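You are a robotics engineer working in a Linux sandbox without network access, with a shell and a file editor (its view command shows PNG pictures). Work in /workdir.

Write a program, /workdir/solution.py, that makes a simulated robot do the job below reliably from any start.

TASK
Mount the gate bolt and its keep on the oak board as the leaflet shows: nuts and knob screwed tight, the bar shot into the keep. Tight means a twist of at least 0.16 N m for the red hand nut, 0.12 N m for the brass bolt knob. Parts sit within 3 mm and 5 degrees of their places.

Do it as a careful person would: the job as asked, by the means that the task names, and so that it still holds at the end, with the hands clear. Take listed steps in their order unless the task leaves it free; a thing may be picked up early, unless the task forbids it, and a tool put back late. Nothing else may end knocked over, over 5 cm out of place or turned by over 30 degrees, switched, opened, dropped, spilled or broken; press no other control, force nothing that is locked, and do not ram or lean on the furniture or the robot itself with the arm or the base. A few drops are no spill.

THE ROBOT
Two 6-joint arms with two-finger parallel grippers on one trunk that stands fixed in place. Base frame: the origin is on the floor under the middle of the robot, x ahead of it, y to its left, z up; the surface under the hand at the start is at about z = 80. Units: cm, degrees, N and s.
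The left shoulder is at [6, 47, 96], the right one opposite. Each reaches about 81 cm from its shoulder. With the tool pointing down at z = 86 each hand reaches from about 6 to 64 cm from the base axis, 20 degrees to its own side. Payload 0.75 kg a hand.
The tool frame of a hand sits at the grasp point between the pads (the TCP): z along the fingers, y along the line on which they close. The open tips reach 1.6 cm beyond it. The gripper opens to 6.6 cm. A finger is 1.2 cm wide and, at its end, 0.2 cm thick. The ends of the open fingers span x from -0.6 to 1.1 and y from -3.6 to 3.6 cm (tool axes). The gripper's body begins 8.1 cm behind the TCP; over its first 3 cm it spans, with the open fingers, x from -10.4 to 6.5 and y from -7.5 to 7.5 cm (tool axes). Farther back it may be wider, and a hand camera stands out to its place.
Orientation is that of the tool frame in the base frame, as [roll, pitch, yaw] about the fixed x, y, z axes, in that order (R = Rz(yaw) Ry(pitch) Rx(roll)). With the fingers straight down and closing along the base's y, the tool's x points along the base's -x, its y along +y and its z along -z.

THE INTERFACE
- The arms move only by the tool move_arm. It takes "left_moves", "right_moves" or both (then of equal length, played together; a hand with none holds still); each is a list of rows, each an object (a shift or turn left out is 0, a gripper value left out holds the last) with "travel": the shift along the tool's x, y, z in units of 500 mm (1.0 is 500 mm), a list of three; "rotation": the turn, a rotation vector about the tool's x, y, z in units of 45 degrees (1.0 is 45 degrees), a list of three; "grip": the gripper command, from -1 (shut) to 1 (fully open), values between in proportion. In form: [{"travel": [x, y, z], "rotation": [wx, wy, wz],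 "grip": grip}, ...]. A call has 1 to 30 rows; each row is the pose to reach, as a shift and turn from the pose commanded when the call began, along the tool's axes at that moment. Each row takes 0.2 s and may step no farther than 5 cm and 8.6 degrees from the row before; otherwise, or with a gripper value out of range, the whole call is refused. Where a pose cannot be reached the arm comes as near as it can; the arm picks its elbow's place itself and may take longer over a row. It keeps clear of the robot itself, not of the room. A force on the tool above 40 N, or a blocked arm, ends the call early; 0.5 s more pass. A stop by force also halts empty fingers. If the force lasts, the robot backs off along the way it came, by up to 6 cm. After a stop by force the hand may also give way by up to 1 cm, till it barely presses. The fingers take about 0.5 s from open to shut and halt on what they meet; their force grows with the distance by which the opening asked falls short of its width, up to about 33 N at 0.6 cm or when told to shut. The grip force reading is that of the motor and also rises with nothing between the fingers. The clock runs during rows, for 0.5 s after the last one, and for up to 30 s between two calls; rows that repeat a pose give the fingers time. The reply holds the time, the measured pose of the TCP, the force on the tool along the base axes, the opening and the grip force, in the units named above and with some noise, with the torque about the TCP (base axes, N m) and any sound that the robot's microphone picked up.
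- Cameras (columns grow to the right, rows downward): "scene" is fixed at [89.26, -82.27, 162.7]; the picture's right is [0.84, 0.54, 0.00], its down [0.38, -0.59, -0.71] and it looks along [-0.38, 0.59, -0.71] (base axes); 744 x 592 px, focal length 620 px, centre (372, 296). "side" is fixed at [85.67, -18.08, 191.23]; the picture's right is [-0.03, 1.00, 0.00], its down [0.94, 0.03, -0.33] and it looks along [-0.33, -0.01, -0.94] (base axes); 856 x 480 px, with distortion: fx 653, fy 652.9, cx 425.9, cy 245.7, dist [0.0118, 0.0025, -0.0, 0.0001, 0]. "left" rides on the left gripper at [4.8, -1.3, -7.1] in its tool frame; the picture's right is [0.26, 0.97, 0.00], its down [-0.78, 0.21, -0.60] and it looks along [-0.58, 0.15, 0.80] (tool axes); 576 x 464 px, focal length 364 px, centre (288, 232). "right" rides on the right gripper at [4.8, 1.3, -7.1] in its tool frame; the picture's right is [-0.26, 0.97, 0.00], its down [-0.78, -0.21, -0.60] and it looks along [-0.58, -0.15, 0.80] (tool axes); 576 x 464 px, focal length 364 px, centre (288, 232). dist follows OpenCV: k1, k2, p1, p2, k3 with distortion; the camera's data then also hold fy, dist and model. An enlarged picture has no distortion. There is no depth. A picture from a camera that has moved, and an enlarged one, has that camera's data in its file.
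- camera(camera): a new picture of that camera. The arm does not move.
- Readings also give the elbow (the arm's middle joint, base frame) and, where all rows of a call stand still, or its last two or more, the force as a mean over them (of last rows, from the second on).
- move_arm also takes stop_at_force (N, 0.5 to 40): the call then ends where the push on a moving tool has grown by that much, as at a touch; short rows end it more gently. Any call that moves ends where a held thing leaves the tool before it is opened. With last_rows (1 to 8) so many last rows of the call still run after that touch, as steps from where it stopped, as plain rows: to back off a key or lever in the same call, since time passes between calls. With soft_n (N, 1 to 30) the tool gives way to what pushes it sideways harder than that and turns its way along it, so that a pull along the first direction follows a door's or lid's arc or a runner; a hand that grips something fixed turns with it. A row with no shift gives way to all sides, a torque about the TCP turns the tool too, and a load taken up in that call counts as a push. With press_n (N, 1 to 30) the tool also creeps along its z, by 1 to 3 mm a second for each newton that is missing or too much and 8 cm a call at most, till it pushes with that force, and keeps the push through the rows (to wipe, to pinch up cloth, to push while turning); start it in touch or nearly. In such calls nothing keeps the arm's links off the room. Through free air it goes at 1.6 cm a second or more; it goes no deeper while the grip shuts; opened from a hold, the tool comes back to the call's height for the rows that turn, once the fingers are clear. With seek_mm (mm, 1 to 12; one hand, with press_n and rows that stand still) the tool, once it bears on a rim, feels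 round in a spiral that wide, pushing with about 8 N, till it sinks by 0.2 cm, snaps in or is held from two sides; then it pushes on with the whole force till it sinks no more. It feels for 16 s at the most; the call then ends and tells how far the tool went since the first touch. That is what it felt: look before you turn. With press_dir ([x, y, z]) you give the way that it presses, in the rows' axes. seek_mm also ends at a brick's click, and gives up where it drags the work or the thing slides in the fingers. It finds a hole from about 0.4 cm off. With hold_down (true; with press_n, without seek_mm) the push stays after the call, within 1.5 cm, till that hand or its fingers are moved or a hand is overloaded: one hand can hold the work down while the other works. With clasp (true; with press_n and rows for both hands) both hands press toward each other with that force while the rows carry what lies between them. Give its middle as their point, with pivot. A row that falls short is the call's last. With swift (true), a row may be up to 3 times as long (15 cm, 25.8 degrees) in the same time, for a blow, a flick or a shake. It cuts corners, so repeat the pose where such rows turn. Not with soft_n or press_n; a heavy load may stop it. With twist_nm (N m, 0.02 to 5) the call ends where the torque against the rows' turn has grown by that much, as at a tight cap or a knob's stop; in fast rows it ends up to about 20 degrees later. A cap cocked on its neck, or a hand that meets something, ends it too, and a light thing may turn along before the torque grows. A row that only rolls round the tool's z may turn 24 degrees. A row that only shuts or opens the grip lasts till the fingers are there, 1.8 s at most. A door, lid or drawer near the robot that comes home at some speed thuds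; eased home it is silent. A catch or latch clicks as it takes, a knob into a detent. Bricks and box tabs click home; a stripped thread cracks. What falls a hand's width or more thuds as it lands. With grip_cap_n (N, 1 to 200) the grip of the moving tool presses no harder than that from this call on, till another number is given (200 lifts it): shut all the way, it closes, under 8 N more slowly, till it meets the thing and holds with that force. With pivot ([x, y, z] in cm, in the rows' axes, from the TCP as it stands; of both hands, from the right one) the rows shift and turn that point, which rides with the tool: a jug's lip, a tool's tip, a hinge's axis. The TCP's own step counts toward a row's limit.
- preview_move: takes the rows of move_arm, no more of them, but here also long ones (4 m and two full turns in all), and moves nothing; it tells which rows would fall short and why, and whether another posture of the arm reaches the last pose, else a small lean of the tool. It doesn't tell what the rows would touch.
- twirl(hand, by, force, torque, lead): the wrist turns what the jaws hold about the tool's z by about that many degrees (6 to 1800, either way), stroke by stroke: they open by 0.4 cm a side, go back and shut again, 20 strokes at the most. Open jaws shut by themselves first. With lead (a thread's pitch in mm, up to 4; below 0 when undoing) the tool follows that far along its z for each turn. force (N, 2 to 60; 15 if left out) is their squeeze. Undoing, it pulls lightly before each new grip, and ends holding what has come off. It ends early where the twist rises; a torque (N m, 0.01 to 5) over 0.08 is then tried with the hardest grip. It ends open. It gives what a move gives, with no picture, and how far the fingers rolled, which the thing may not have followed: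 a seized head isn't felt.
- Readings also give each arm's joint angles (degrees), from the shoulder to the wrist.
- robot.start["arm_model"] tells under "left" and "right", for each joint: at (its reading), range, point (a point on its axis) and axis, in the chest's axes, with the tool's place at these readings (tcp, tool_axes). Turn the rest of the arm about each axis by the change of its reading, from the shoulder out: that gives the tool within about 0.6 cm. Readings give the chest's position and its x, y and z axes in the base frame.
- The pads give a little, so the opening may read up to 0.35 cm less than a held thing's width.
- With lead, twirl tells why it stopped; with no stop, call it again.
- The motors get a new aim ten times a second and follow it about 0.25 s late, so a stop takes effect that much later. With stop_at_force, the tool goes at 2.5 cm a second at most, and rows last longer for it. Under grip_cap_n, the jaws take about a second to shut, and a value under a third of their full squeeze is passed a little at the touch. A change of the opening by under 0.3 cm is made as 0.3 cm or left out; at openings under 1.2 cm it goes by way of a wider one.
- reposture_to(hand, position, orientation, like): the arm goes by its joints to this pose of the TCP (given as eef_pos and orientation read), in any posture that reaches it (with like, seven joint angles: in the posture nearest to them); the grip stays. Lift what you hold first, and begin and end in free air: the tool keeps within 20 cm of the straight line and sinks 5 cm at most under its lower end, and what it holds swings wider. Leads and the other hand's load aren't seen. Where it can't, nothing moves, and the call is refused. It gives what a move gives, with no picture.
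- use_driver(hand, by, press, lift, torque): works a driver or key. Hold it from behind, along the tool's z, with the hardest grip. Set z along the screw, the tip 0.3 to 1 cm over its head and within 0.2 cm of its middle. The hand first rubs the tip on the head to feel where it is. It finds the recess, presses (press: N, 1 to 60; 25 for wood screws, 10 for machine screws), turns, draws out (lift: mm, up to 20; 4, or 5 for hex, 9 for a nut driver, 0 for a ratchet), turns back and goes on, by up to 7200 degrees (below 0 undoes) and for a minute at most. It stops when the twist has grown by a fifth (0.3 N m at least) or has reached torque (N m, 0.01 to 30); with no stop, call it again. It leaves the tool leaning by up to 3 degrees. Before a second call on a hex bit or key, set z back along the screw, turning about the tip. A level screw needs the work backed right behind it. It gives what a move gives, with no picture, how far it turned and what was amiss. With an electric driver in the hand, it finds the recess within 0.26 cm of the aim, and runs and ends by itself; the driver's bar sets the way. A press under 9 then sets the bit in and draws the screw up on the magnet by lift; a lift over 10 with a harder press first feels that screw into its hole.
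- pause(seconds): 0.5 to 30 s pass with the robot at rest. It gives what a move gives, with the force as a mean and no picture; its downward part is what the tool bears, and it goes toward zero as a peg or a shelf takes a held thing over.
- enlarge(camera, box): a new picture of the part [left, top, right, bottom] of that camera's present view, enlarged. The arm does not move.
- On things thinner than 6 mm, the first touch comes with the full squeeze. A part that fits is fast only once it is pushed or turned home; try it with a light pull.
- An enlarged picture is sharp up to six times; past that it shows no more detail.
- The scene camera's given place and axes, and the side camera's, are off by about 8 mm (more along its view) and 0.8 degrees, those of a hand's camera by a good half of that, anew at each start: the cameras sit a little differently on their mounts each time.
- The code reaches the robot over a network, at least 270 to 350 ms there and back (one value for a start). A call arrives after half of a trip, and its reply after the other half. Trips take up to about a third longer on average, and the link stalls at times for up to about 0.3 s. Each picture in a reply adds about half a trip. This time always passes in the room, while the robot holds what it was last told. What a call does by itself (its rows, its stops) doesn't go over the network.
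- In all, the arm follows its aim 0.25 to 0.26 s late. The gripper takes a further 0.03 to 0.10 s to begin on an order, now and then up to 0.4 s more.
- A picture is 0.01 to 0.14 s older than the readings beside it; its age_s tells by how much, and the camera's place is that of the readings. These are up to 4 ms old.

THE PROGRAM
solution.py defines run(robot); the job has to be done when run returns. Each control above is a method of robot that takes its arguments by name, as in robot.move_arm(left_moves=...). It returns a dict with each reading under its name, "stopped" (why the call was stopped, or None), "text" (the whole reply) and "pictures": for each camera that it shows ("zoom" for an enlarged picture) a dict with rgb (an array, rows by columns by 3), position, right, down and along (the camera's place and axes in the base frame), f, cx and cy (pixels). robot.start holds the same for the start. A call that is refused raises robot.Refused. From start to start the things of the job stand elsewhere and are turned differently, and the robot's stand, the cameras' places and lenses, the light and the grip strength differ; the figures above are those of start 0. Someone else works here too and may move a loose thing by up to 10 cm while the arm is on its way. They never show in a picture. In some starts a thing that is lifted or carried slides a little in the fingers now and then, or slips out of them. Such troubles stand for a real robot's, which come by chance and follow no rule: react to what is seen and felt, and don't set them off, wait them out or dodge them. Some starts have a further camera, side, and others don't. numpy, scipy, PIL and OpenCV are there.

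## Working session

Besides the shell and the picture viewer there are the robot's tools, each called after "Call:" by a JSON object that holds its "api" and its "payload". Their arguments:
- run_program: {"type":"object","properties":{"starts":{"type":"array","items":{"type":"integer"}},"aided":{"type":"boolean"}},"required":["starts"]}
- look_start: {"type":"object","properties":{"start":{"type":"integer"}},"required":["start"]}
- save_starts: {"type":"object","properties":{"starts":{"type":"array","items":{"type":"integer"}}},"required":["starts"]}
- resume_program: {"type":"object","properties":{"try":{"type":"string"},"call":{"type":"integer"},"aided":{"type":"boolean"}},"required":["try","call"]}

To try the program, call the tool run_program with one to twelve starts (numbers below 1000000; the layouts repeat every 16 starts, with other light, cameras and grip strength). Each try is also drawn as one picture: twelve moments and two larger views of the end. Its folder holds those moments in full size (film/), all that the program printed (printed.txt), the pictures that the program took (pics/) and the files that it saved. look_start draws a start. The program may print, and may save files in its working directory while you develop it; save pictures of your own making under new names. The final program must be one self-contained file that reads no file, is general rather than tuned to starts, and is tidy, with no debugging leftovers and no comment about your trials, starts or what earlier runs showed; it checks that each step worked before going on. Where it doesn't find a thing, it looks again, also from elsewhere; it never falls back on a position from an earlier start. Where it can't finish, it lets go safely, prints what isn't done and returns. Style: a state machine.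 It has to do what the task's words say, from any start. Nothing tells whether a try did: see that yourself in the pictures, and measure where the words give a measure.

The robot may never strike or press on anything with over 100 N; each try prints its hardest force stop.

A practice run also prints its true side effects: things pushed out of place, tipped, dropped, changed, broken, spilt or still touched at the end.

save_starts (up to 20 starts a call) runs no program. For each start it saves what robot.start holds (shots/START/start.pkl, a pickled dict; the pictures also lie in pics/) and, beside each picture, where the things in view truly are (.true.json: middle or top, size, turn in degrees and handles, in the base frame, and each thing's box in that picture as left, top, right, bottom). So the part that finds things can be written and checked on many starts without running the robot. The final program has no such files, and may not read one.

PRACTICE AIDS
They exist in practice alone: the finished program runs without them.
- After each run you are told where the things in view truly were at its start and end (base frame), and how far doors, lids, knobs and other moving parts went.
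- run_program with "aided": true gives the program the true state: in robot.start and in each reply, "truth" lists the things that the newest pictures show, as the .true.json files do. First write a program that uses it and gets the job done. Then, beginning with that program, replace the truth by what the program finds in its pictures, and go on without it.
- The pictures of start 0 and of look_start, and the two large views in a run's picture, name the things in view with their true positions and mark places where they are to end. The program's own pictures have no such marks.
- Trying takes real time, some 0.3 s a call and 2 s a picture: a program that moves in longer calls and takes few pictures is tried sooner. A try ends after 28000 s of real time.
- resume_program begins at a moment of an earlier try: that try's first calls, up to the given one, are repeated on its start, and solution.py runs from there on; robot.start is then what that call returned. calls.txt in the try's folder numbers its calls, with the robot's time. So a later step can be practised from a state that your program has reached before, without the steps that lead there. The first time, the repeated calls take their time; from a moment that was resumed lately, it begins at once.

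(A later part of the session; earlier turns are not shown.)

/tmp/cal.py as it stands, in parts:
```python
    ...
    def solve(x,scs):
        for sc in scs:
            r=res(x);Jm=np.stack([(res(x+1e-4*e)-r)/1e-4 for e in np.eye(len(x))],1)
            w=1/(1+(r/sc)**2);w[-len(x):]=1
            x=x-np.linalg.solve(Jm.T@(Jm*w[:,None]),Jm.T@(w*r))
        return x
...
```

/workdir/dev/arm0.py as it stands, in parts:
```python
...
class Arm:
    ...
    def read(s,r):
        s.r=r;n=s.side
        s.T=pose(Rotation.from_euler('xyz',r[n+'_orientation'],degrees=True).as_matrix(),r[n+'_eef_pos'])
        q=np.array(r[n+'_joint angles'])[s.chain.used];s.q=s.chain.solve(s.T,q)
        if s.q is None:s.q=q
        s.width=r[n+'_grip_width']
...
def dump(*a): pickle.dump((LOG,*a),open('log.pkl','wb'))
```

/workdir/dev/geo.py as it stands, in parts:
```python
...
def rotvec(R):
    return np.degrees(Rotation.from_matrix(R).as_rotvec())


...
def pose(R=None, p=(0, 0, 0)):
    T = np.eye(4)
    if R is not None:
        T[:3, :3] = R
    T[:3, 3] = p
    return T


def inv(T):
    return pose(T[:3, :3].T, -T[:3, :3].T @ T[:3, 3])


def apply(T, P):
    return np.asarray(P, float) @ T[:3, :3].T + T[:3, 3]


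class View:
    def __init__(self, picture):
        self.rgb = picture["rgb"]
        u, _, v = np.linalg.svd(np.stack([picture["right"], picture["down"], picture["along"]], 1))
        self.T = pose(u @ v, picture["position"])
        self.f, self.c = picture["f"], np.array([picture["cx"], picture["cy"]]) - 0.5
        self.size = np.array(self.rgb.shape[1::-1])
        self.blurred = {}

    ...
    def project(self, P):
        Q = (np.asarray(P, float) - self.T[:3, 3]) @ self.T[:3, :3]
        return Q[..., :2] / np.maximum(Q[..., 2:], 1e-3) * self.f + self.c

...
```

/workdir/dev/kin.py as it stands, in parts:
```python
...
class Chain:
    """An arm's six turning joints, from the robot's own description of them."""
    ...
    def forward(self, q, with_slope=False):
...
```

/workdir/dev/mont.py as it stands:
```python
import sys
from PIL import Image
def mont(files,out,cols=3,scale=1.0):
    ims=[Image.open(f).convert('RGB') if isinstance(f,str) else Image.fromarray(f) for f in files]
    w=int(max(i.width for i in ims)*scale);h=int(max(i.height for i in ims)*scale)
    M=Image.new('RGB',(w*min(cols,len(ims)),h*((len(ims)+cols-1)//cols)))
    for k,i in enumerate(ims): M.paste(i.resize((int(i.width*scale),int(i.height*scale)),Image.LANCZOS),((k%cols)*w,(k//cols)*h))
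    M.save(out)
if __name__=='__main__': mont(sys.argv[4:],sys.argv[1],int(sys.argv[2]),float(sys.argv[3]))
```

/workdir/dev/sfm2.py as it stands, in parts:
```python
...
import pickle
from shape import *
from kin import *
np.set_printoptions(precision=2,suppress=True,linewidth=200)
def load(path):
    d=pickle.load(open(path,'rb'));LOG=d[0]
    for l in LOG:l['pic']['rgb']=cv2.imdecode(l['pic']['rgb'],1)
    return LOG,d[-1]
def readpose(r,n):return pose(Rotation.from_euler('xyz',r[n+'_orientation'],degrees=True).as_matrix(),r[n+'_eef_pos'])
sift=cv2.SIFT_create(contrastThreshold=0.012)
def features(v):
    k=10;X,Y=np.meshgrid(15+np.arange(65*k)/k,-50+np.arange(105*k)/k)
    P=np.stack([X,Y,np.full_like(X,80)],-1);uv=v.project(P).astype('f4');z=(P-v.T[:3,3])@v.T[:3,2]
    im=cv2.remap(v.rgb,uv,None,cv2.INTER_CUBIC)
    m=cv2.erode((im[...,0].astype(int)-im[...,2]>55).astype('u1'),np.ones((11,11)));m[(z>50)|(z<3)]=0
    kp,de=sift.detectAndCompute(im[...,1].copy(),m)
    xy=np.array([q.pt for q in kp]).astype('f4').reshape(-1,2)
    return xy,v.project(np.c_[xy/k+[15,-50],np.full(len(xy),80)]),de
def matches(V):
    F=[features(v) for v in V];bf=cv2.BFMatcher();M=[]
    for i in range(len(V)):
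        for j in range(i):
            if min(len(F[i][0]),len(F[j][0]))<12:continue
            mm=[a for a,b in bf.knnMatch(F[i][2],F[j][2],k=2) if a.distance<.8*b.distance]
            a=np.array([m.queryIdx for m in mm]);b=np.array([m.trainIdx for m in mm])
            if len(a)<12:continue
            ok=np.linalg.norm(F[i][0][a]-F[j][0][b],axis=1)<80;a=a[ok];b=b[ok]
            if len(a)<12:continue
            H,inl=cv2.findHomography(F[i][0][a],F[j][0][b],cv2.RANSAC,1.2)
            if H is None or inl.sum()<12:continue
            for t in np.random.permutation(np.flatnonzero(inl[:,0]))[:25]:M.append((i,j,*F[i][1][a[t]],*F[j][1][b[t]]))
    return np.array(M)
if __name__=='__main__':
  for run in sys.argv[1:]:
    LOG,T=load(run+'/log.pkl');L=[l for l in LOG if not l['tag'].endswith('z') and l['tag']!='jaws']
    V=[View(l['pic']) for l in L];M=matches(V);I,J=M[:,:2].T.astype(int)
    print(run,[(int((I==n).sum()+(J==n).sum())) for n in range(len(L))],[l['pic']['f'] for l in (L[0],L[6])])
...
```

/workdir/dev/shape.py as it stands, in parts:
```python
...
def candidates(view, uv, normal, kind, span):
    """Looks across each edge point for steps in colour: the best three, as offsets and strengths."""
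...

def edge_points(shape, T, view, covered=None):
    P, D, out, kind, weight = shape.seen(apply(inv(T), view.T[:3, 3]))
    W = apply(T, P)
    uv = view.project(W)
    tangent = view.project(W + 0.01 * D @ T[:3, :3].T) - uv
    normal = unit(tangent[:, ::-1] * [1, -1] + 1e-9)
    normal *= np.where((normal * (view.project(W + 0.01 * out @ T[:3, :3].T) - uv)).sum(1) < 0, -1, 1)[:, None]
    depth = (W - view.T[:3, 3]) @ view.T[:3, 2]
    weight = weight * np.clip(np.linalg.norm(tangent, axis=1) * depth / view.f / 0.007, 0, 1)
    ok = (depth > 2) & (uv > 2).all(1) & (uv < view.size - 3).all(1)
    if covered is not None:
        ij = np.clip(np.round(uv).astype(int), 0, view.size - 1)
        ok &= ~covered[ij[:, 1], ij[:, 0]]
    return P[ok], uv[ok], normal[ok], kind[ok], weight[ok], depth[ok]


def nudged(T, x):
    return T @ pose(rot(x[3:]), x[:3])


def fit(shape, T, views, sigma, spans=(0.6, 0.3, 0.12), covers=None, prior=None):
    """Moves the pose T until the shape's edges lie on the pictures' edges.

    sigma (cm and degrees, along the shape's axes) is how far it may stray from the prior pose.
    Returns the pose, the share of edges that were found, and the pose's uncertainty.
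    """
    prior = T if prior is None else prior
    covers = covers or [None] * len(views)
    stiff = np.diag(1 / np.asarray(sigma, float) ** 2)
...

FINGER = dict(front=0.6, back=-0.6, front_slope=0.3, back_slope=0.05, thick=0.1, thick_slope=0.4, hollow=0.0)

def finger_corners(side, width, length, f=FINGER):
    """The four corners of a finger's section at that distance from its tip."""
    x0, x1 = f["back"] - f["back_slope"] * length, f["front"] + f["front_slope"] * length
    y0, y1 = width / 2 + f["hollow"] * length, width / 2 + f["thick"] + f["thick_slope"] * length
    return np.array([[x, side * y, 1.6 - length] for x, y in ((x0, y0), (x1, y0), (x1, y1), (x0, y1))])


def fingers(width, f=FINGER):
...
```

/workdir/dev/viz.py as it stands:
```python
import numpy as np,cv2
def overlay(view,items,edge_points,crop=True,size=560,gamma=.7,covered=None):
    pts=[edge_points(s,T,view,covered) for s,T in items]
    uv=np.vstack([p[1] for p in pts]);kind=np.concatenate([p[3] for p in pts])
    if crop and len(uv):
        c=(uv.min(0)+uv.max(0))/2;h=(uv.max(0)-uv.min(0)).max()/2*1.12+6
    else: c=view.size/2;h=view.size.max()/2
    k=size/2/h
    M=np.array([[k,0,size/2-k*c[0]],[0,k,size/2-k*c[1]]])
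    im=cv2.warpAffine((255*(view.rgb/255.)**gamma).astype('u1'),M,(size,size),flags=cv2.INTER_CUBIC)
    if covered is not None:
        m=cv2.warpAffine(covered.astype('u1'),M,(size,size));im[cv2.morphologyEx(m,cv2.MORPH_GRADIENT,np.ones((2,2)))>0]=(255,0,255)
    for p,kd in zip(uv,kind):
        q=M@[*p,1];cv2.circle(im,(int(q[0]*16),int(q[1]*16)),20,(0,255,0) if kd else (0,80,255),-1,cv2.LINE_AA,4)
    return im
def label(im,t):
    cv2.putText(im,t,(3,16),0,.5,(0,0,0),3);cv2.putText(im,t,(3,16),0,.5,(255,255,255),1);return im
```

View /tmp/a.png

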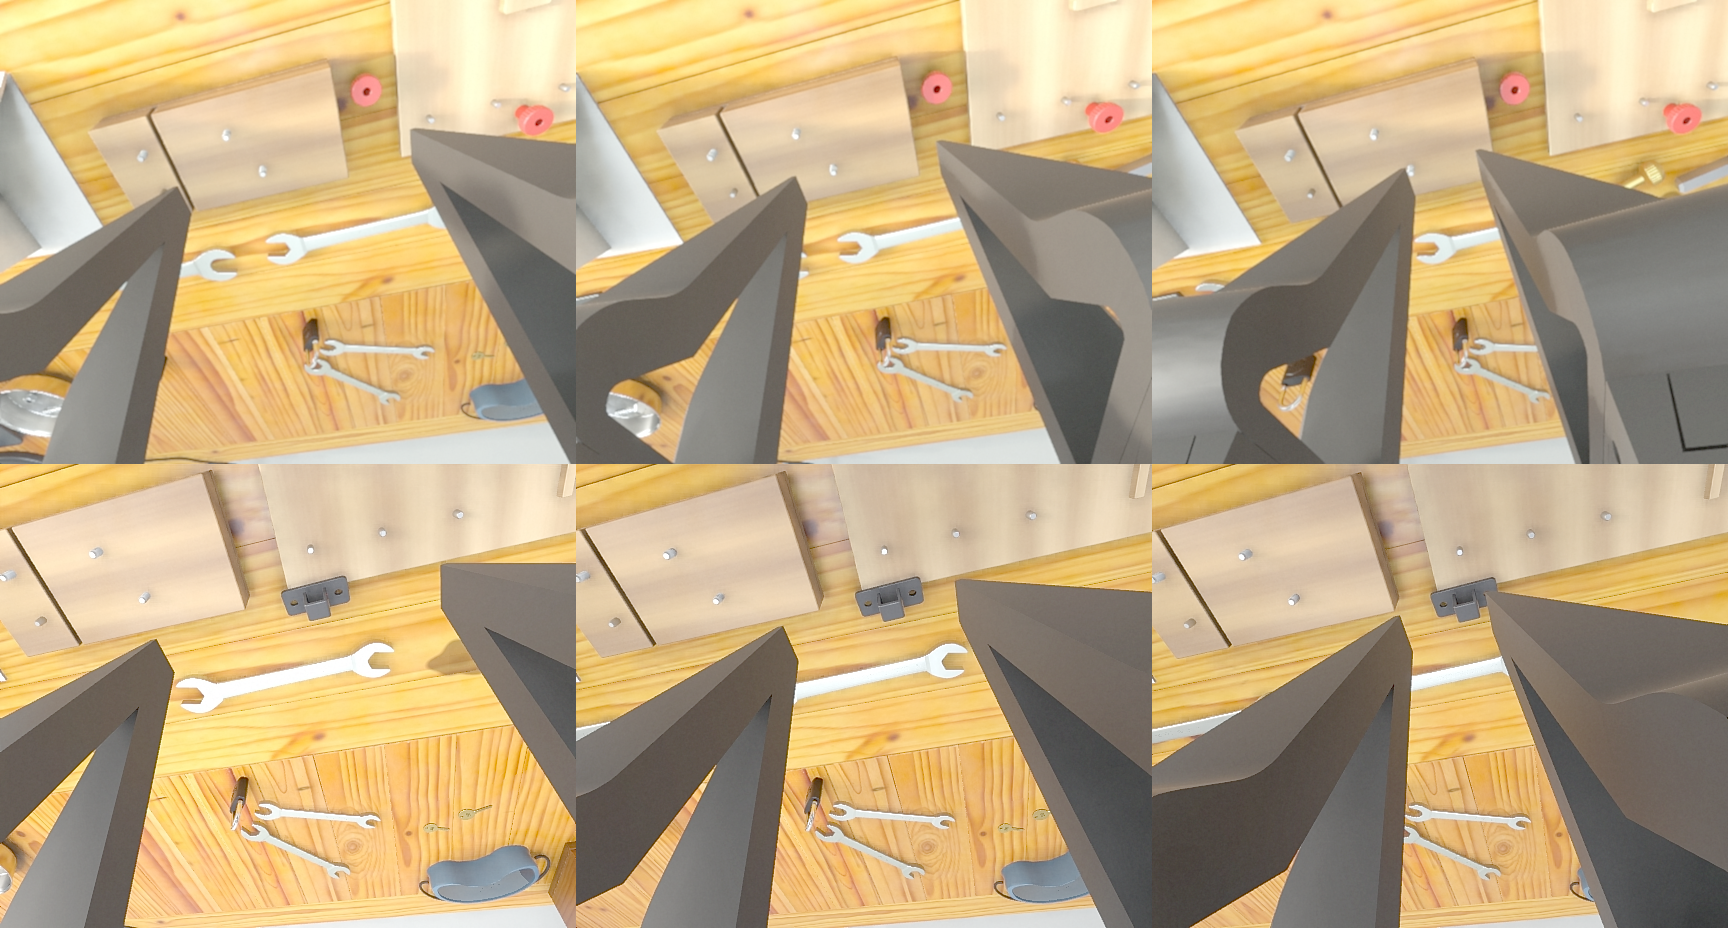

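```bash
cd /workdir; python - <<'E'
import re
s=open('dev/shape.py').read()
a=s.index('def fit(');b=s.index('FINGER = ')
new='''def fit(sights, T, sigma, spans=(0.6, 0.3, 0.12), prior=None):
    """Moves the pose T until a shape's edges lie on the pictures' edges; sights pairs shapes with views.

    sigma (cm and degrees, along the shape's axes) is how far it may stray from the prior pose.
    Returns the pose, the share of edges that were found, and the pose's uncertainty.
    """
    prior = T if prior is None else prior
    stiff = np.diag(1 / np.asarray(sigma, float) ** 2)
    share, spread = 0.0, np.asarray(sigma, float)
    for span in spans:
        parts = []
        for shape, view in sights:
            P, uv, normal, kind, weight, depth = edge_points(shape, T, view)
            if len(P) < 6:
                continue
            scale = view.f / np.median(depth)
            pixels = max(2.5, span * scale)
            offset, strength = candidates(view, uv, normal, kind, pixels)
            J = np.stack([((view.project(apply(T @ step, P)) - uv) * normal).sum(1) * 1e3 for step in STEPS], 1)
            noise = np.full(len(P), np.hypot(0.4, 0.012 * scale))
            parts.append((J, offset, strength, weight, np.full(len(P), pixels), noise))
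        if not parts:
            return T, 0.0, spread
        J, offset, strength, weight, pixels, noise = (np.concatenate(a) for a in zip(*parts))
        away = inv(T) @ prior
        x0, x = np.r_[away[:3, 3], rotvec(away[:3, :3])], np.zeros(6)
        for width in (0.7, 0.5, 0.4, 0.3, 0.22, 0.16, 0.16):
            tolerance = np.maximum(width * pixels, 1.3 * noise)
            miss = offset - (J @ x)[:, None]
            like = strength * np.exp(-0.5 * (miss / tolerance[:, None]) ** 2)
            total = like.sum(1) + 1e-9
            w = weight * total / (total + 0.15) / np.maximum(tolerance, noise) ** 2
            H = J.T @ (J * w[:, None]) + stiff
            x = x + np.linalg.solve(H, J.T @ (w * (like * miss).sum(1) / total) + stiff @ (x0 - x))
        T = nudged(T, x)
        near = strength * np.exp(-0.5 * ((offset - (J @ x)[:, None]) / (2.5 * noise[:, None])) ** 2)
        share, spread = near.max(1) @ weight / weight.sum(), np.sqrt(np.diag(np.linalg.inv(H)))
    return T, share, spread


STEPS = [nudged(np.eye(4), 1e-3 * e) for e in np.eye(6)]
'''
s=s[:a]+new+s[b:]
s=s.replace("def edge_points(shape, T, view, covered=None):","def edge_points(shape, T, view):").replace("    if covered is not None:\n","    if view.covered is not None:\n").replace("ok &= ~covered[","ok &= ~view.covered[")
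s=s.replace("FINGER = dict(front=0.6, back=-0.6, front_slope=0.3, back_slope=0.05, thick=0.1, thick_slope=0.4, hollow=0.0)","FINGER = dict(front=0.83, back=-0.15, front_slope=0.21, back_slope=0.32, thick=0.145, thick_slope=0.42, hollow=0.0, gap=0.0)")
s=s.replace('y0, y1 = width / 2 + f["hollow"] * length,','y0, y1 = width / 2 + f["gap"] + f["hollow"] * length,')
open('dev/shape.py','w').write(s)
s=open('dev/geo.py').read().replace("self.blurred = {}","self.blurred, self.covered = {}, None");open('dev/geo.py','w').write(s)
open('dev/viz.py','w').write(open('dev/viz.py').read().replace("edge_points(s,T,view,covered)","edge_points(s,T,view)").replace("    pts=[","    covered=view.covered\n    pts=["))
open('dev/shapefit.py','w').write('''from shape import *
from scipy.spatial import cKDTree
def refine(build,par,free,data,sigma,span=0.1,iters=6):
    """data: list of dict(views=[(view,arg)],T,prior)"""
    par=dict(par)
    for it in range(iters):
        Hs=np.zeros((len(free),)*2);gs=np.zeros(len(free));back=[];sh=[]
        for d in data:
            S=[(build(par,a),v) for v,a in d['views']]
            d['T'],share,_=fit(S,d['T'],sigma,(span*1.5,span),d.get('prior'));sh.append(share)
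            T=d['T'];R=[]
            for (s,v),(_,arg) in zip(S,d['views']):
                P,uv,n,kind,w,dep=edge_points(s,T,v)
                sc=v.f/np.median(dep);px=max(3,span*sc)
                off,st=candidates(v,uv,n,kind,px);like=st*np.exp(-.5*(off/(.4*px))**2);k=like.argmax(1)
                o=off[np.arange(len(k)),k];w=w*like.max(1)/(0.4**2+(0.012*sc)**2)
                Jp=np.stack([((v.project(apply(T@e,P))-uv)*n).sum(1)*1e3 for e in STEPS],1)
                Js=[]
                for f in free:
                    q=dict(par);q[f]+=1e-3
                    P2,uv2,n2,*_=edge_points(build(q,arg),T,v)
                    dist,j=cKDTree(np.c_[P2,n2*.2]).query(np.c_[P,n*.2])
                    Js.append(np.where(dist<0.01,((uv2[j]-uv)*n).sum(1)*1e3,0))
                R.append((Jp,np.array(Js).T,o,w))
            Jp,Js,o,w=(np.concatenate(a) for a in zip(*R))
            A=Jp.T@(Jp*w[:,None])+np.diag(1/np.array(sigma,float)**2);B=Jp.T@(Js*w[:,None]);a=Jp.T@(w*o)
            if d.get('prior') is not None:
                aw=inv(T)@d['prior'];a=a+np.r_[aw[:3,3],rotvec(aw[:3,:3])]/np.array(sigma,float)**2
            Ai=np.linalg.inv(A);Hs+=Js.T@(Js*w[:,None])-B.T@Ai@B;gs+=Js.T@(w*o)-B.T@Ai@a;back.append((Ai,B,a))
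        dx=np.linalg.solve(Hs+np.eye(len(free))*100,gs)
        for f,x in zip(free,dx):par[f]+=x
        for d,(Ai,B,a) in zip(data,back):d['T']=nudged(d['T'],Ai@(a-B@dx))
        if it%3==2 or it==iters-1:print(it,np.round(sh,2),{f:round(float(par[f]),3) for f in free})
    return par
''')
E
cat > /tmp/f.py <<'E'
import sys;sys.path.insert(0,'/workdir/dev')
from sfm2 import *
from shapefit import refine
from viz import *
from mont import mont
data=[];info=[]
for r in(16,17,18,19):
    LOG,_=load(f'runs/007_start{r}/log.pkl');x=pickle.load(open(f'runs/007_start{r}/true.pkl','rb'))[1]
    for i0,side,o in((2,'right',12),(10,'left',0)):
        vs=[]
        M=inv(readpose(LOG[i0]['read'],side))@View(LOG[i0]['pic']).T
        for i in range(i0,i0+3):
            v=View(LOG[i]['pic']);v.T=M;vs.append((v,LOG[i]['read'][side+'_grip_width']))
        T,sh,sp=fit([(fingers(w),v) for v,w in vs],np.eye(4),[.7,.7,.7,1,1,1],(1.2,.8,.5,.3,.15))
        data.append(dict(views=vs,T=T,prior=np.eye(4)));info.append((M,x[o+6:o+12]));print(r,side,M[:3,3],round(sh,2),T[:3,3],rotvec(T[:3,:3]))
par=refine(lambda p,w:fingers(w,p),FINGER,['back','front_slope','back_slope','thick','thick_slope','hollow','gap'],data,[.7,.7,.7,.7,.7,.7],.12,9)
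for d,(M,m) in zip(data,info):
    D=inv(M)@inv(d['T'])@M;print('finger',D[:3,3],rotvec(D[:3,:3]),'sift',m)
mont([overlay(v,[(fingers(w,par),d['T'])],edge_points,gamma=.5) for d in data[1:3] for v,w in d['views']],'/tmp/a.png',3)
E
python /tmp/f.py
```

```text
16 right [ 4.8   1.24 -7.  ] 0.7 [-0.24  0.15  0.61] [0.19 0.07 0.2 ]
16 left [ 4.82 -1.33 -7.08] 0.69 [ 0.64 -0.45 -1.02] [0.18 0.65 0.37]
17 right [ 4.77  1.23 -7.04] 0.68 [ 0.8   0.43 -0.83] [-0.35  0.67 -0.7 ]
17 left [ 4.76 -1.31 -7.09] 0.67 [-0.22  0.05  0.09] [-1.02  0.08 -0.57]
18 right [ 4.86  1.33 -7.01] 0.68 [ 0.67  0.73 -1.16] [0.09 0.06 0.44]
18 left [ 4.83 -1.32 -7.08] 0.62 [ 0.27  0.16 -0.09] [ 1.24 -0.59  0.83]
19 right [ 4.81  1.38 -7.01] 0.7 [ 0.09 -0.05 -0.11] [ 0.06  0.07 -0.45]
19 left [ 4.84 -1.25 -7.07] 0.57 [-0.02 -0.42 -0.11] [0.4  0.2  0.34]
2 [0.7  0.7  0.71 0.68 0.68 0.66 0.72 0.58] {'back': -0.048, 'front_slope': 0.199, 'back_slope': 0.414, 'thick': 0.137, 'thick_slope': 0.433, 'hollow': 0.031, 'gap': 0.0}
5 [0.72 0.72 0.73 0.7  0.7  0.68 0.75 0.6 ] {'back': -0.047, 'front_slope': 0.205, 'back_slope': 0.411, 'thick': 0.138, 'thick_slope': 0.427, 'hollow': 0.062, 'gap': 0.001}
8 [0.9  0.9  0.91 0.87 0.88 0.84 0.9  0.78] {'back': -0.162, 'front_slope': 0.19, 'back_slope': 0.366, 'thick': 0.147, 'thick_slope': 0.454, 'hollow': 0.1, 'gap': -0.003}
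finger [-0.11  0.25 -0.59] [ 0.29 -0.4  -0.18] sift [-0.06 -0.09 -0.42  0.12 -0.25 -0.24]
finger [ 0.21 -0.06  1.25] [-0.33  0.45 -0.14] sift [ 0.18  0.07  0.98 -0.62  0.12  0.12]
finger [-0.24  0.19  1.19] [-0.3   0.03  0.42] sift [-0.39  0.53  0.94 -0.35  0.35  0.11]
finger [ 0.09 -0.05 -0.2 ] [ 0.49 -0.67 -0.01] sift [ 0.06 -0.17 -0.13  0.2  -0.49 -0.28]
finger [-0.55  0.02  1.42] [ 0.29  0.16 -0.43] sift [-0.54  0.39  1.21  0.27  0.2  -0.02]
finger [-0.27  0.24  0.21] [0.72 0.56 0.14] sift [-0.4   0.15  0.19  0.15  0.46  0.63]
finger [0.09 0.04 0.13] [ 0.31 -0.17  0.28] sift [ 0.07  0.44 -0.23  0.17  0.05  0.16]
finger [0.33 0.   0.14] [-0.01  0.5   0.07] sift [ 0.42 -0.17  0.19 -0.2   0.2   0.01]Traceback (most recent call last):
  File "/tmp/f.py", line 19, in <module>
    mont([overlay(v,[(fingers(w,par),d['T'])],edge_points,gamma=.5) for d in data[1:3] for v,w in d['views']],'/tmp/a.png',3)
          ^^^^^^^
NameError: name 'overlay' is not defined
```

View /tmp/a.png

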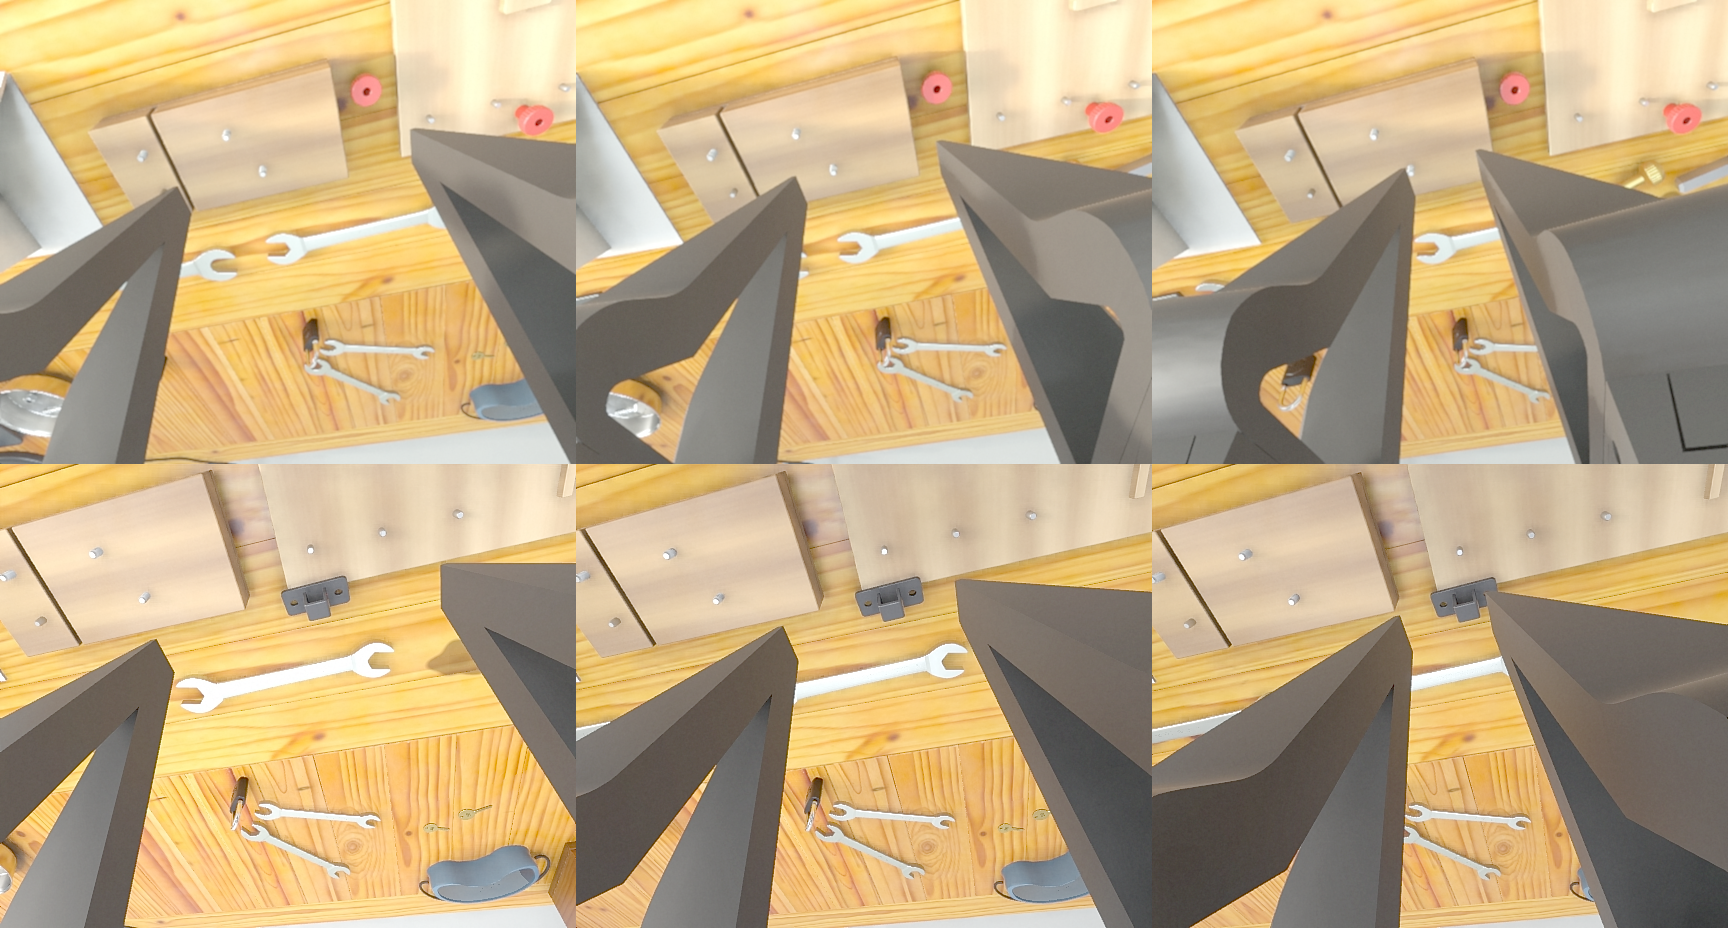

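```bash
cd /workdir; cat > dev/viz.py <<'E'
import numpy as np,cv2
def overlay(view,items,edge_points,crop=True,size=560,gamma=.7):
    pts=[edge_points(s,T,view) for s,T in items]
    uv=np.vstack([p[1] for p in pts]);kind=np.concatenate([p[3] for p in pts])
    if crop and len(uv):
        c=(uv.min(0)+uv.max(0))/2;h=(uv.max(0)-uv.min(0)).max()/2*1.12+6
    else: c=view.size/2;h=view.size.max()/2
    k=size/2/h
    M=np.array([[k,0,size/2-k*c[0]],[0,k,size/2-k*c[1]]])
    im=cv2.warpAffine((255*(view.rgb/255.)**gamma).astype('u1'),M,(size,size),flags=cv2.INTER_CUBIC)
    if view.covered is not None:
        m=cv2.warpAffine(view.covered.astype('u1'),M,(size,size));im[cv2.morphologyEx(m,cv2.MORPH_GRADIENT,np.ones((2,2)))>0]=(255,0,255)
    for p,kd in zip(uv,kind):
        q=M@[*p,1];cv2.circle(im,(int(q[0]*16),int(q[1]*16)),20,(0,255,0) if kd else (0,80,255),-1,cv2.LINE_AA,4)
    return im
def label(im,t):
    cv2.putText(im,t,(3,16),0,.5,(0,0,0),3);cv2.putText(im,t,(3,16),0,.5,(255,255,255),1);return im
E
sed -i 's/^FINGER = .*/FINGER = dict(front=0.83, back=-0.165, front_slope=0.19, back_slope=0.366, thick=0.147, thick_slope=0.454, hollow=0.1, gap=0.0)/' dev/shape.py; python /tmp/f.py | tail -11
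```

```text
2 [0.92 0.91 0.92 0.88 0.9  0.86 0.91 0.79] {'back': -0.163, 'front_slope': 0.189, 'back_slope': 0.367, 'thick': 0.147, 'thick_slope': 0.455, 'hollow': 0.1, 'gap': -0.003}
5 [0.92 0.91 0.92 0.88 0.9  0.86 0.91 0.79] {'back': -0.163, 'front_slope': 0.189, 'back_slope': 0.367, 'thick': 0.147, 'thick_slope': 0.455, 'hollow': 0.1, 'gap': -0.003}
8 [0.92 0.91 0.92 0.88 0.9  0.86 0.91 0.79] {'back': -0.163, 'front_slope': 0.189, 'back_slope': 0.367, 'thick': 0.147, 'thick_slope': 0.455, 'hollow': 0.1, 'gap': -0.003}
finger [-0.11  0.26 -0.59] [ 0.33 -0.44 -0.2 ] sift [-0.06 -0.09 -0.42  0.12 -0.25 -0.24]
finger [ 0.2  -0.06  1.26] [-0.31  0.47 -0.13] sift [ 0.18  0.07  0.98 -0.62  0.12  0.12]
finger [-0.24  0.19  1.19] [-0.26  0.01  0.41] sift [-0.39  0.53  0.94 -0.35  0.35  0.11]
finger [ 0.09 -0.05 -0.2 ] [ 0.53 -0.66 -0.01] sift [ 0.06 -0.17 -0.13  0.2  -0.49 -0.28]
finger [-0.55  0.02  1.43] [ 0.33  0.11 -0.45] sift [-0.54  0.39  1.21  0.27  0.2  -0.02]
finger [-0.28  0.24  0.21] [0.76 0.58 0.16] sift [-0.4   0.15  0.19  0.15  0.46  0.63]
finger [0.1  0.05 0.13] [ 0.34 -0.18  0.26] sift [ 0.07  0.44 -0.23  0.17  0.05  0.16]
finger [0.33 0.01 0.14] [0.03 0.52 0.08] sift [ 0.42 -0.17  0.19 -0.2   0.2   0.01]
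```

View /tmp/a.png

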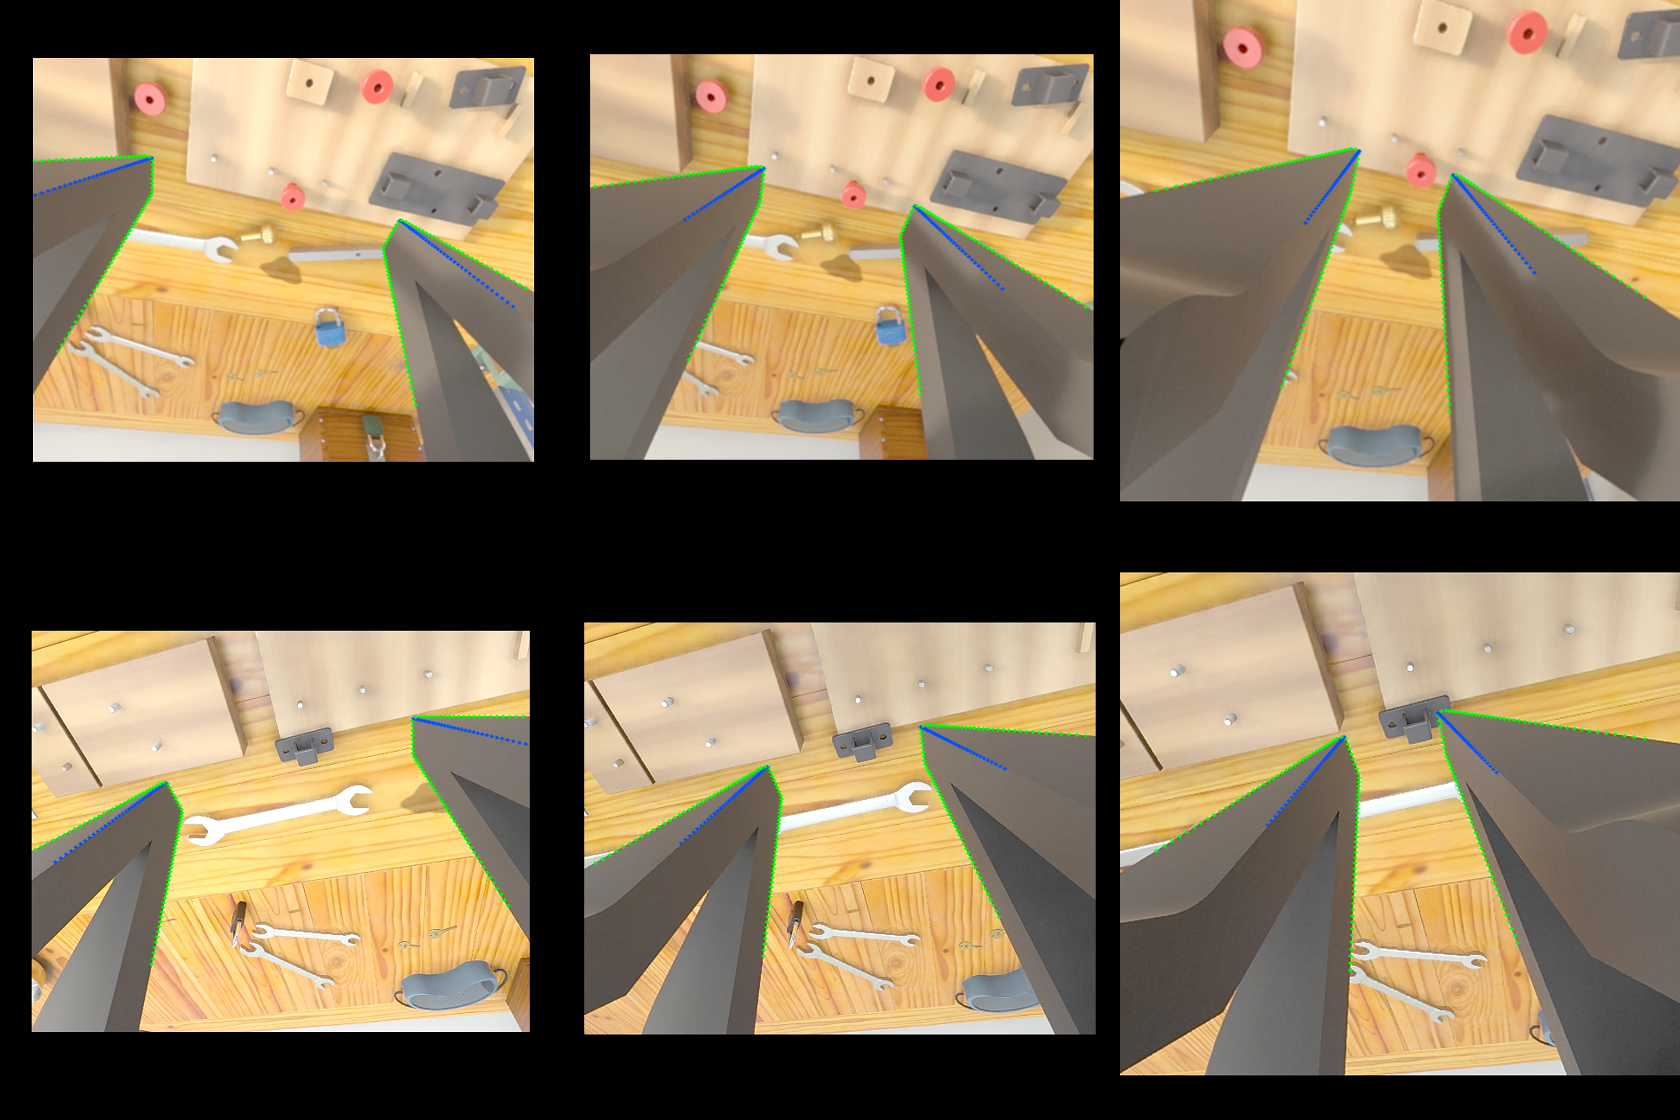

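```bash
cd /workdir; python - <<'E'
import json,glob,numpy as np,pickle
for n in range(16):
    T={}
    for f in glob.glob(f'shots/{n}/pics/*.true.json'):
        d=json.load(open(f));d=d if isinstance(d,list) else d.get('things',d)
        for t in d:T[t['name'],tuple(t['centre'])]=t
    b=[t for t in T.values() if t['name']=='oak sample board'][0]['centre']
    s=f"{n:2d} oak {b[0]:.0f},{b[1]:.0f} R{np.hypot(b[0]-6,b[1]+47):.0f} "
    for nm,k in(('bolt plate','P'),('bolt keep','K'),('square steel bar','B'),('brass bolt knob','N'),('red hand nut','n')):
        for t in T.values():
            if t['name']==nm:
                c=t['centre'];s+=f"|{k} {c[0]:.0f},{c[1]:.0f} "+(f"y{t['yaw']:.0f} " if k!='n' else '')+(f"t{t['tilt']} " if t['tilt'] and k!='N' else '')+f"L{np.hypot(c[0]-6,c[1]-47):.0f}R{np.hypot(c[0]-6,c[1]+47):.0f}"
    for t in T.values():
        if 'leaflet' in t['name']:s+=f"|leaf {t['centre'][0]-b[0]:.1f},{t['centre'][1]-b[1]:.1f} y{t['yaw']}"
    print(s)
    pickle.dump(list(T.values()),open(f'shots/{n}/truth.pkl','wb'))
E
```

```text
 0 oak 40,-15 R47 |P 40,26 y-90 L40R81|K 30,26 y18 L32R77|B 50,22 y-74 L51R82|N 50,9 y22 L58R72|n 32,16 L41R68|n 38,-2 L58R55|n 44,12 L51R70
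 1 oak 35,-25 R36 |P 36,19 y-153 L42R72|K 42,-9 y2 t23 L66R52|B 27,12 y-90 L40R63|N 27,-16 y-15 L66R38|n 32,5 L50R58|n 20,-3 L52R46|n 30,-5 L57R48
 2 oak 45,-10 R54 |P 53,29 y-177 t9 L50R89|K 42,7 y-115 L53R65|B 35,32 y89 t90 L33R84|N 31,5 y-115 L49R58|n 48,17 L52R76|n 41,40 L36R93|n 31,13 L42R65
 3 oak 40,-25 R40 |P 45,23 y-162 t11 L46R80|K 47,-11 y84 t13 L71R54|B 32,12 y-90 L43R65|N 48,7 y-119 L58R68|n 42,3 L57R62|n 60,-15 L82R63|n 28,24 L32R74
 4 oak 45,-30 R43 |P 54,12 y-111 t6 L59R77|K 55,-19 y-85 L82R56|B 30,9 y94 t90 L45R61|N 32,-13 y23 L66R43|n 45,-1 L62R60|n 31,-8 L60R47|n 54,-1 L68R67
 5 oak 40,-30 R38 |P 44,12 y60 t14 L51R70|K 42,-11 y129 L68R51|B 28,9 y-71 t11 L44R61|N 28,-20 y170 L71R34|n 42,-2 L61R58|n 50,-12 L73R56|n 49,-5 L68R60
 6 oak 45,-15 R50 |P 46,29 y21 t14 L44R86|K 34,3 y-33 L52R57|B 36,21 y-87 L40R74|N 55,9 y84 L62R74|n 40,10 L51R67|n 59,15 L62R82|n 53,-1 L67R66
 7 oak 35,-10 R47 |P 35,30 y-90 L34R82|K 24,8 y7 L43R58|B 25,36 y-109 t90 L22R85|N 23,-2 y-64 L52R48|n 35,17 L41R70|n 48,30 L45R88|n 44,23 L44R80|leaf -1.5,-39.6 y-95.0
 8 oak 50,-25 R49 |P 56,22 y32 t9 L56R86|K 39,-17 y44 L72R45|B 39,14 y55 t8 L47R69|N 36,-1 y115 L57R55|n 53,10 L59R74|n 53,-12 L75R59|n 60,-23 L88R59
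 9 oak 35,-15 R43 |P 44,27 y-146 t5 L43R83|K 27,-2 y-177 t15 L53R50|B 22,30 y107 t101 L23R79|N 23,8 y177 L42R58|n 26,13 L39R64|n 54,0 L67R68|n 33,4 L51R58
10 oak 35,-15 R43 |P 36,31 y27 t14 L34R84|K 50,3 y-113 t9 L62R67|B 27,22 y-90 L32R73|N 44,9 y147 L54R68|n 38,12 L48R67|n 54,15 L58R78|n 23,26 L27R75
11 oak 40,-20 R43 |P 42,26 y79 t11 L41R82|K 28,7 y130 t14 L45R58|B 27,24 y95 t90 L31R74|N 49,9 y-31 L57R70|n 36,15 L44R68|n 58,10 L64R77|n 53,-3 L69R64
12 oak 45,-10 R54 |P 54,22 y-76 t6 L54R85|K 35,-5 y-179 L59R51|B 54,3 y92 L65R69|N 32,18 y-169 L39R70|n 41,22 L43R78|n 32,30 L31R82|n 39,27 L39R81|leaf -2.9,-34.0 y-94.0
13 oak 45,-25 R45 |P 51,19 y95 t15 L53R80|K 37,-7 y-136 L62R51|B 36,23 y68 L38R76|N 34,4 y20 L51R59|n 43,6 L55R65|n 43,-9 L67R53|n 31,-2 L55R52
14 oak 45,-30 R43 |P 48,22 y152 t8 L49R81|K 58,-13 y-35 t10 L80R62|B 50,2 y91 L63R66|N 32,-9 y-178 L62R46|n 43,1 L59R61|n 37,13 L46R67|n 59,-2 L72R69
15 oak 40,-15 R47 |P 42,28 y41 t14 L40R84|K 33,3 y-149 L52R56|B 30,31 y72 L29R81|N 48,20 y1 L50R79|n 40,13 L49R69|n 60,11 L64R79|n 44,5 L56R64
```

```bash
cd /workdir; cat > /tmp/k.py <<'E'
import sys;sys.path.insert(0,'/workdir/dev')
from sfm2 import *
import matplotlib;matplotlib.use('Agg');import matplotlib.pyplot as plt
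E
python /tmp/k.py 2>&1 | tail -1; cat > /tmp/k.py <<'E'
import sys;sys.path.insert(0,'/workdir/dev')
from sfm2 import *
st=pickle.load(open('shots/0/start.pkl','rb'));CH={s:Chain(st,s) for s in('left','right')}
for r in(16,17,18,19):
    LOG,HR,HL,_=pickle.load(open(f'runs/007_start{r}/log.pkl','rb'))
    for side,H in(('left',HL),('right',HR)):
        X=[];Y=[];ch=CH[side]
        for l in LOG:
            if l['cam']!=side or l['tag'].endswith('z') or l['tag']=='jaws':continue
            q=np.array(l['read'][side+'_joint angles'])[ch.used];h=min(H,key=lambda h:abs(h[0]-q).max())
            J=ch.forward(q,True)[1];tau=J[:3].T@np.array(l['read'][side+'_ft_force'])*.573+J[3:].T@l['read'][side+'_moment']
            X.append(h[1]);Y.append(tau)
        X=np.array(X);Y=np.array(Y)
        K=[np.polyfit(X[:,j],Y[:,j],1) for j in range(6)]
        print(r,side,'K',np.array(K)[:,0],'b',np.array(K)[:,1],'res',np.array([np.std(np.polyval(K[j],X[:,j])-Y[:,j]) for j in range(6)]),'|tau|',np.abs(Y).mean(0))
        if r==16 and side=='left':print(np.c_[X,Y])
E
python /tmp/k.py
```

```text
ModuleNotFoundError: No module named 'matplotlib'
16 left K [ 0.14  0.23 -1.13 -0.13  0.36  0.06] b [ 0.06 -0.18  0.92  0.02  0.78 -0.  ] res [0.29 0.94 2.11 0.12 1.78 0.03] |tau| [0.22 0.83 2.24 0.1  1.52 0.02]
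[[-0.46  0.87 -0.67  0.45 -0.08 -0.59 -0.12  0.44  2.11 -0.11  1.16 -0.03]
 [-0.05  0.87 -1.38  0.36  0.67 -0.18 -0.06  0.78  3.01  0.07  2.06 -0.05]
 [-0.12 -0.07  0.44  0.34 -0.84 -0.08 -0.15  0.94  3.48 -0.11  2.94  0.04]
 [-0.19 -0.87  0.56 -0.04 -0.26 -0.21 -0.09 -0.08 -2.86 -0.1  -1.81  0.01]
 [ 0.01  0.53 -0.29  0.16 -0.06 -0.18 -0.12 -0.12  1.03 -0.    0.99 -0.02]
 [-0.09  0.26  0.2   0.14  0.05  0.27  0.12 -0.87 -0.1  -0.01  0.23  0.  ]
 [-0.02  0.41 -0.48 -0.35 -0.29  0.12 -0.21  0.91  3.11 -0.02  1.9   0.02]
 [ 0.12  0.34  0.42 -0.35 -0.17  0.29  0.04 -1.09 -1.22  0.04 -0.23  0.01]
 [-0.03  0.53 -0.79 -0.41  0.2   0.27  0.27  0.56  2.94  0.21  1.8   0.02]
 [ 0.01  0.46  0.42 -0.27 -0.09  0.08 -0.33 -1.11 -1.27 -0.16 -0.13  0.  ]
 [ 0.12  0.37 -0.32 -0.53 -0.55  0.14 -0.25  1.08  3.6  -0.06  2.68  0.01]
 [ 0.07  0.34  0.55 -0.48 -0.36  0.14  0.21 -2.04 -1.64  0.1  -0.28  0.02]
 [-0.15  0.44 -0.28 -0.22 -0.39 -0.04  0.34  0.51  2.63  0.16  1.77 -0.01]
 [-0.1   0.53  0.64 -0.01 -0.51  0.09  0.04 -1.36 -1.37  0.01 -0.19  0.01]
 [-0.01 -1.56  3.35 -0.09 -1.85 -0.04  0.87  0.12  1.14  0.32  1.86 -0.07]
 [-0.04 -2.2   1.6  -0.23 -1.02  0.09  0.29 -1.29 -4.32  0.17 -4.33  0.04]]
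16 right K [ 0.64  0.2  -2.7  -0.23 -1.09 -0.03] b [ 0.01  0.09  0.29 -0.    0.72  0.01] res [0.18 0.57 1.29 0.11 1.13 0.02] |tau| [0.21 0.54 1.91 0.11 1.28 0.02]
17 left K [-0.12  0.1  -4.17 -0.06 -0.35 -0.02] b [-0.02  0.11 -0.62 -0.02  1.14 -0.01] res [0.24 1.06 1.17 0.14 1.3  0.04] |tau| [0.18 0.96 2.56 0.13 1.49 0.03]
17 right K [-0.32 -0.2  -2.35 -0.08 -0.94 -0.05] b [-0.04  0.18  0.96 -0.    0.58 -0.01] res [0.22 0.87 1.66 0.12 1.25 0.03] |tau| [0.2  0.8  2.09 0.1  1.29 0.03]
18 left K [-0.3  -0.4  -2.35  0.01  0.13 -0.02] b [ 0.13 -0.09  1.02  0.08  0.99 -0.01] res [0.19 1.22 1.61 0.12 1.36 0.02] |tau| [0.2  1.08 2.17 0.12 1.35 0.02]
18 right K [ 0.33 -0.22 -4.04 -0.73  1.7   0.  ] b [ 0.1   0.4  -0.55  0.56  0.84 -0.01] res [0.36 0.96 1.41 0.12 1.51 0.04] |tau| [0.27 0.9  2.29 0.14 1.58 0.04]
19 left K [-0.63 -0.01 -1.41 -0.04  1.35 -0.01] b [-0.09  0.18  1.08 -0.03  1.13 -0.  ] res [0.17 1.18 2.06 0.06 1.74 0.03] |tau| [0.19 1.03 2.26 0.05 1.69 0.02]
19 right K [ 0.09 -0.14 -4.03 -0.02  1.85  0.01] b [ 0.09  0.32 -1.49 -0.    0.94  0.  ] res [0.12 0.91 0.56 0.08 1.5  0.02] |tau| [0.1  0.83 2.1  0.08 1.51 0.02]
```

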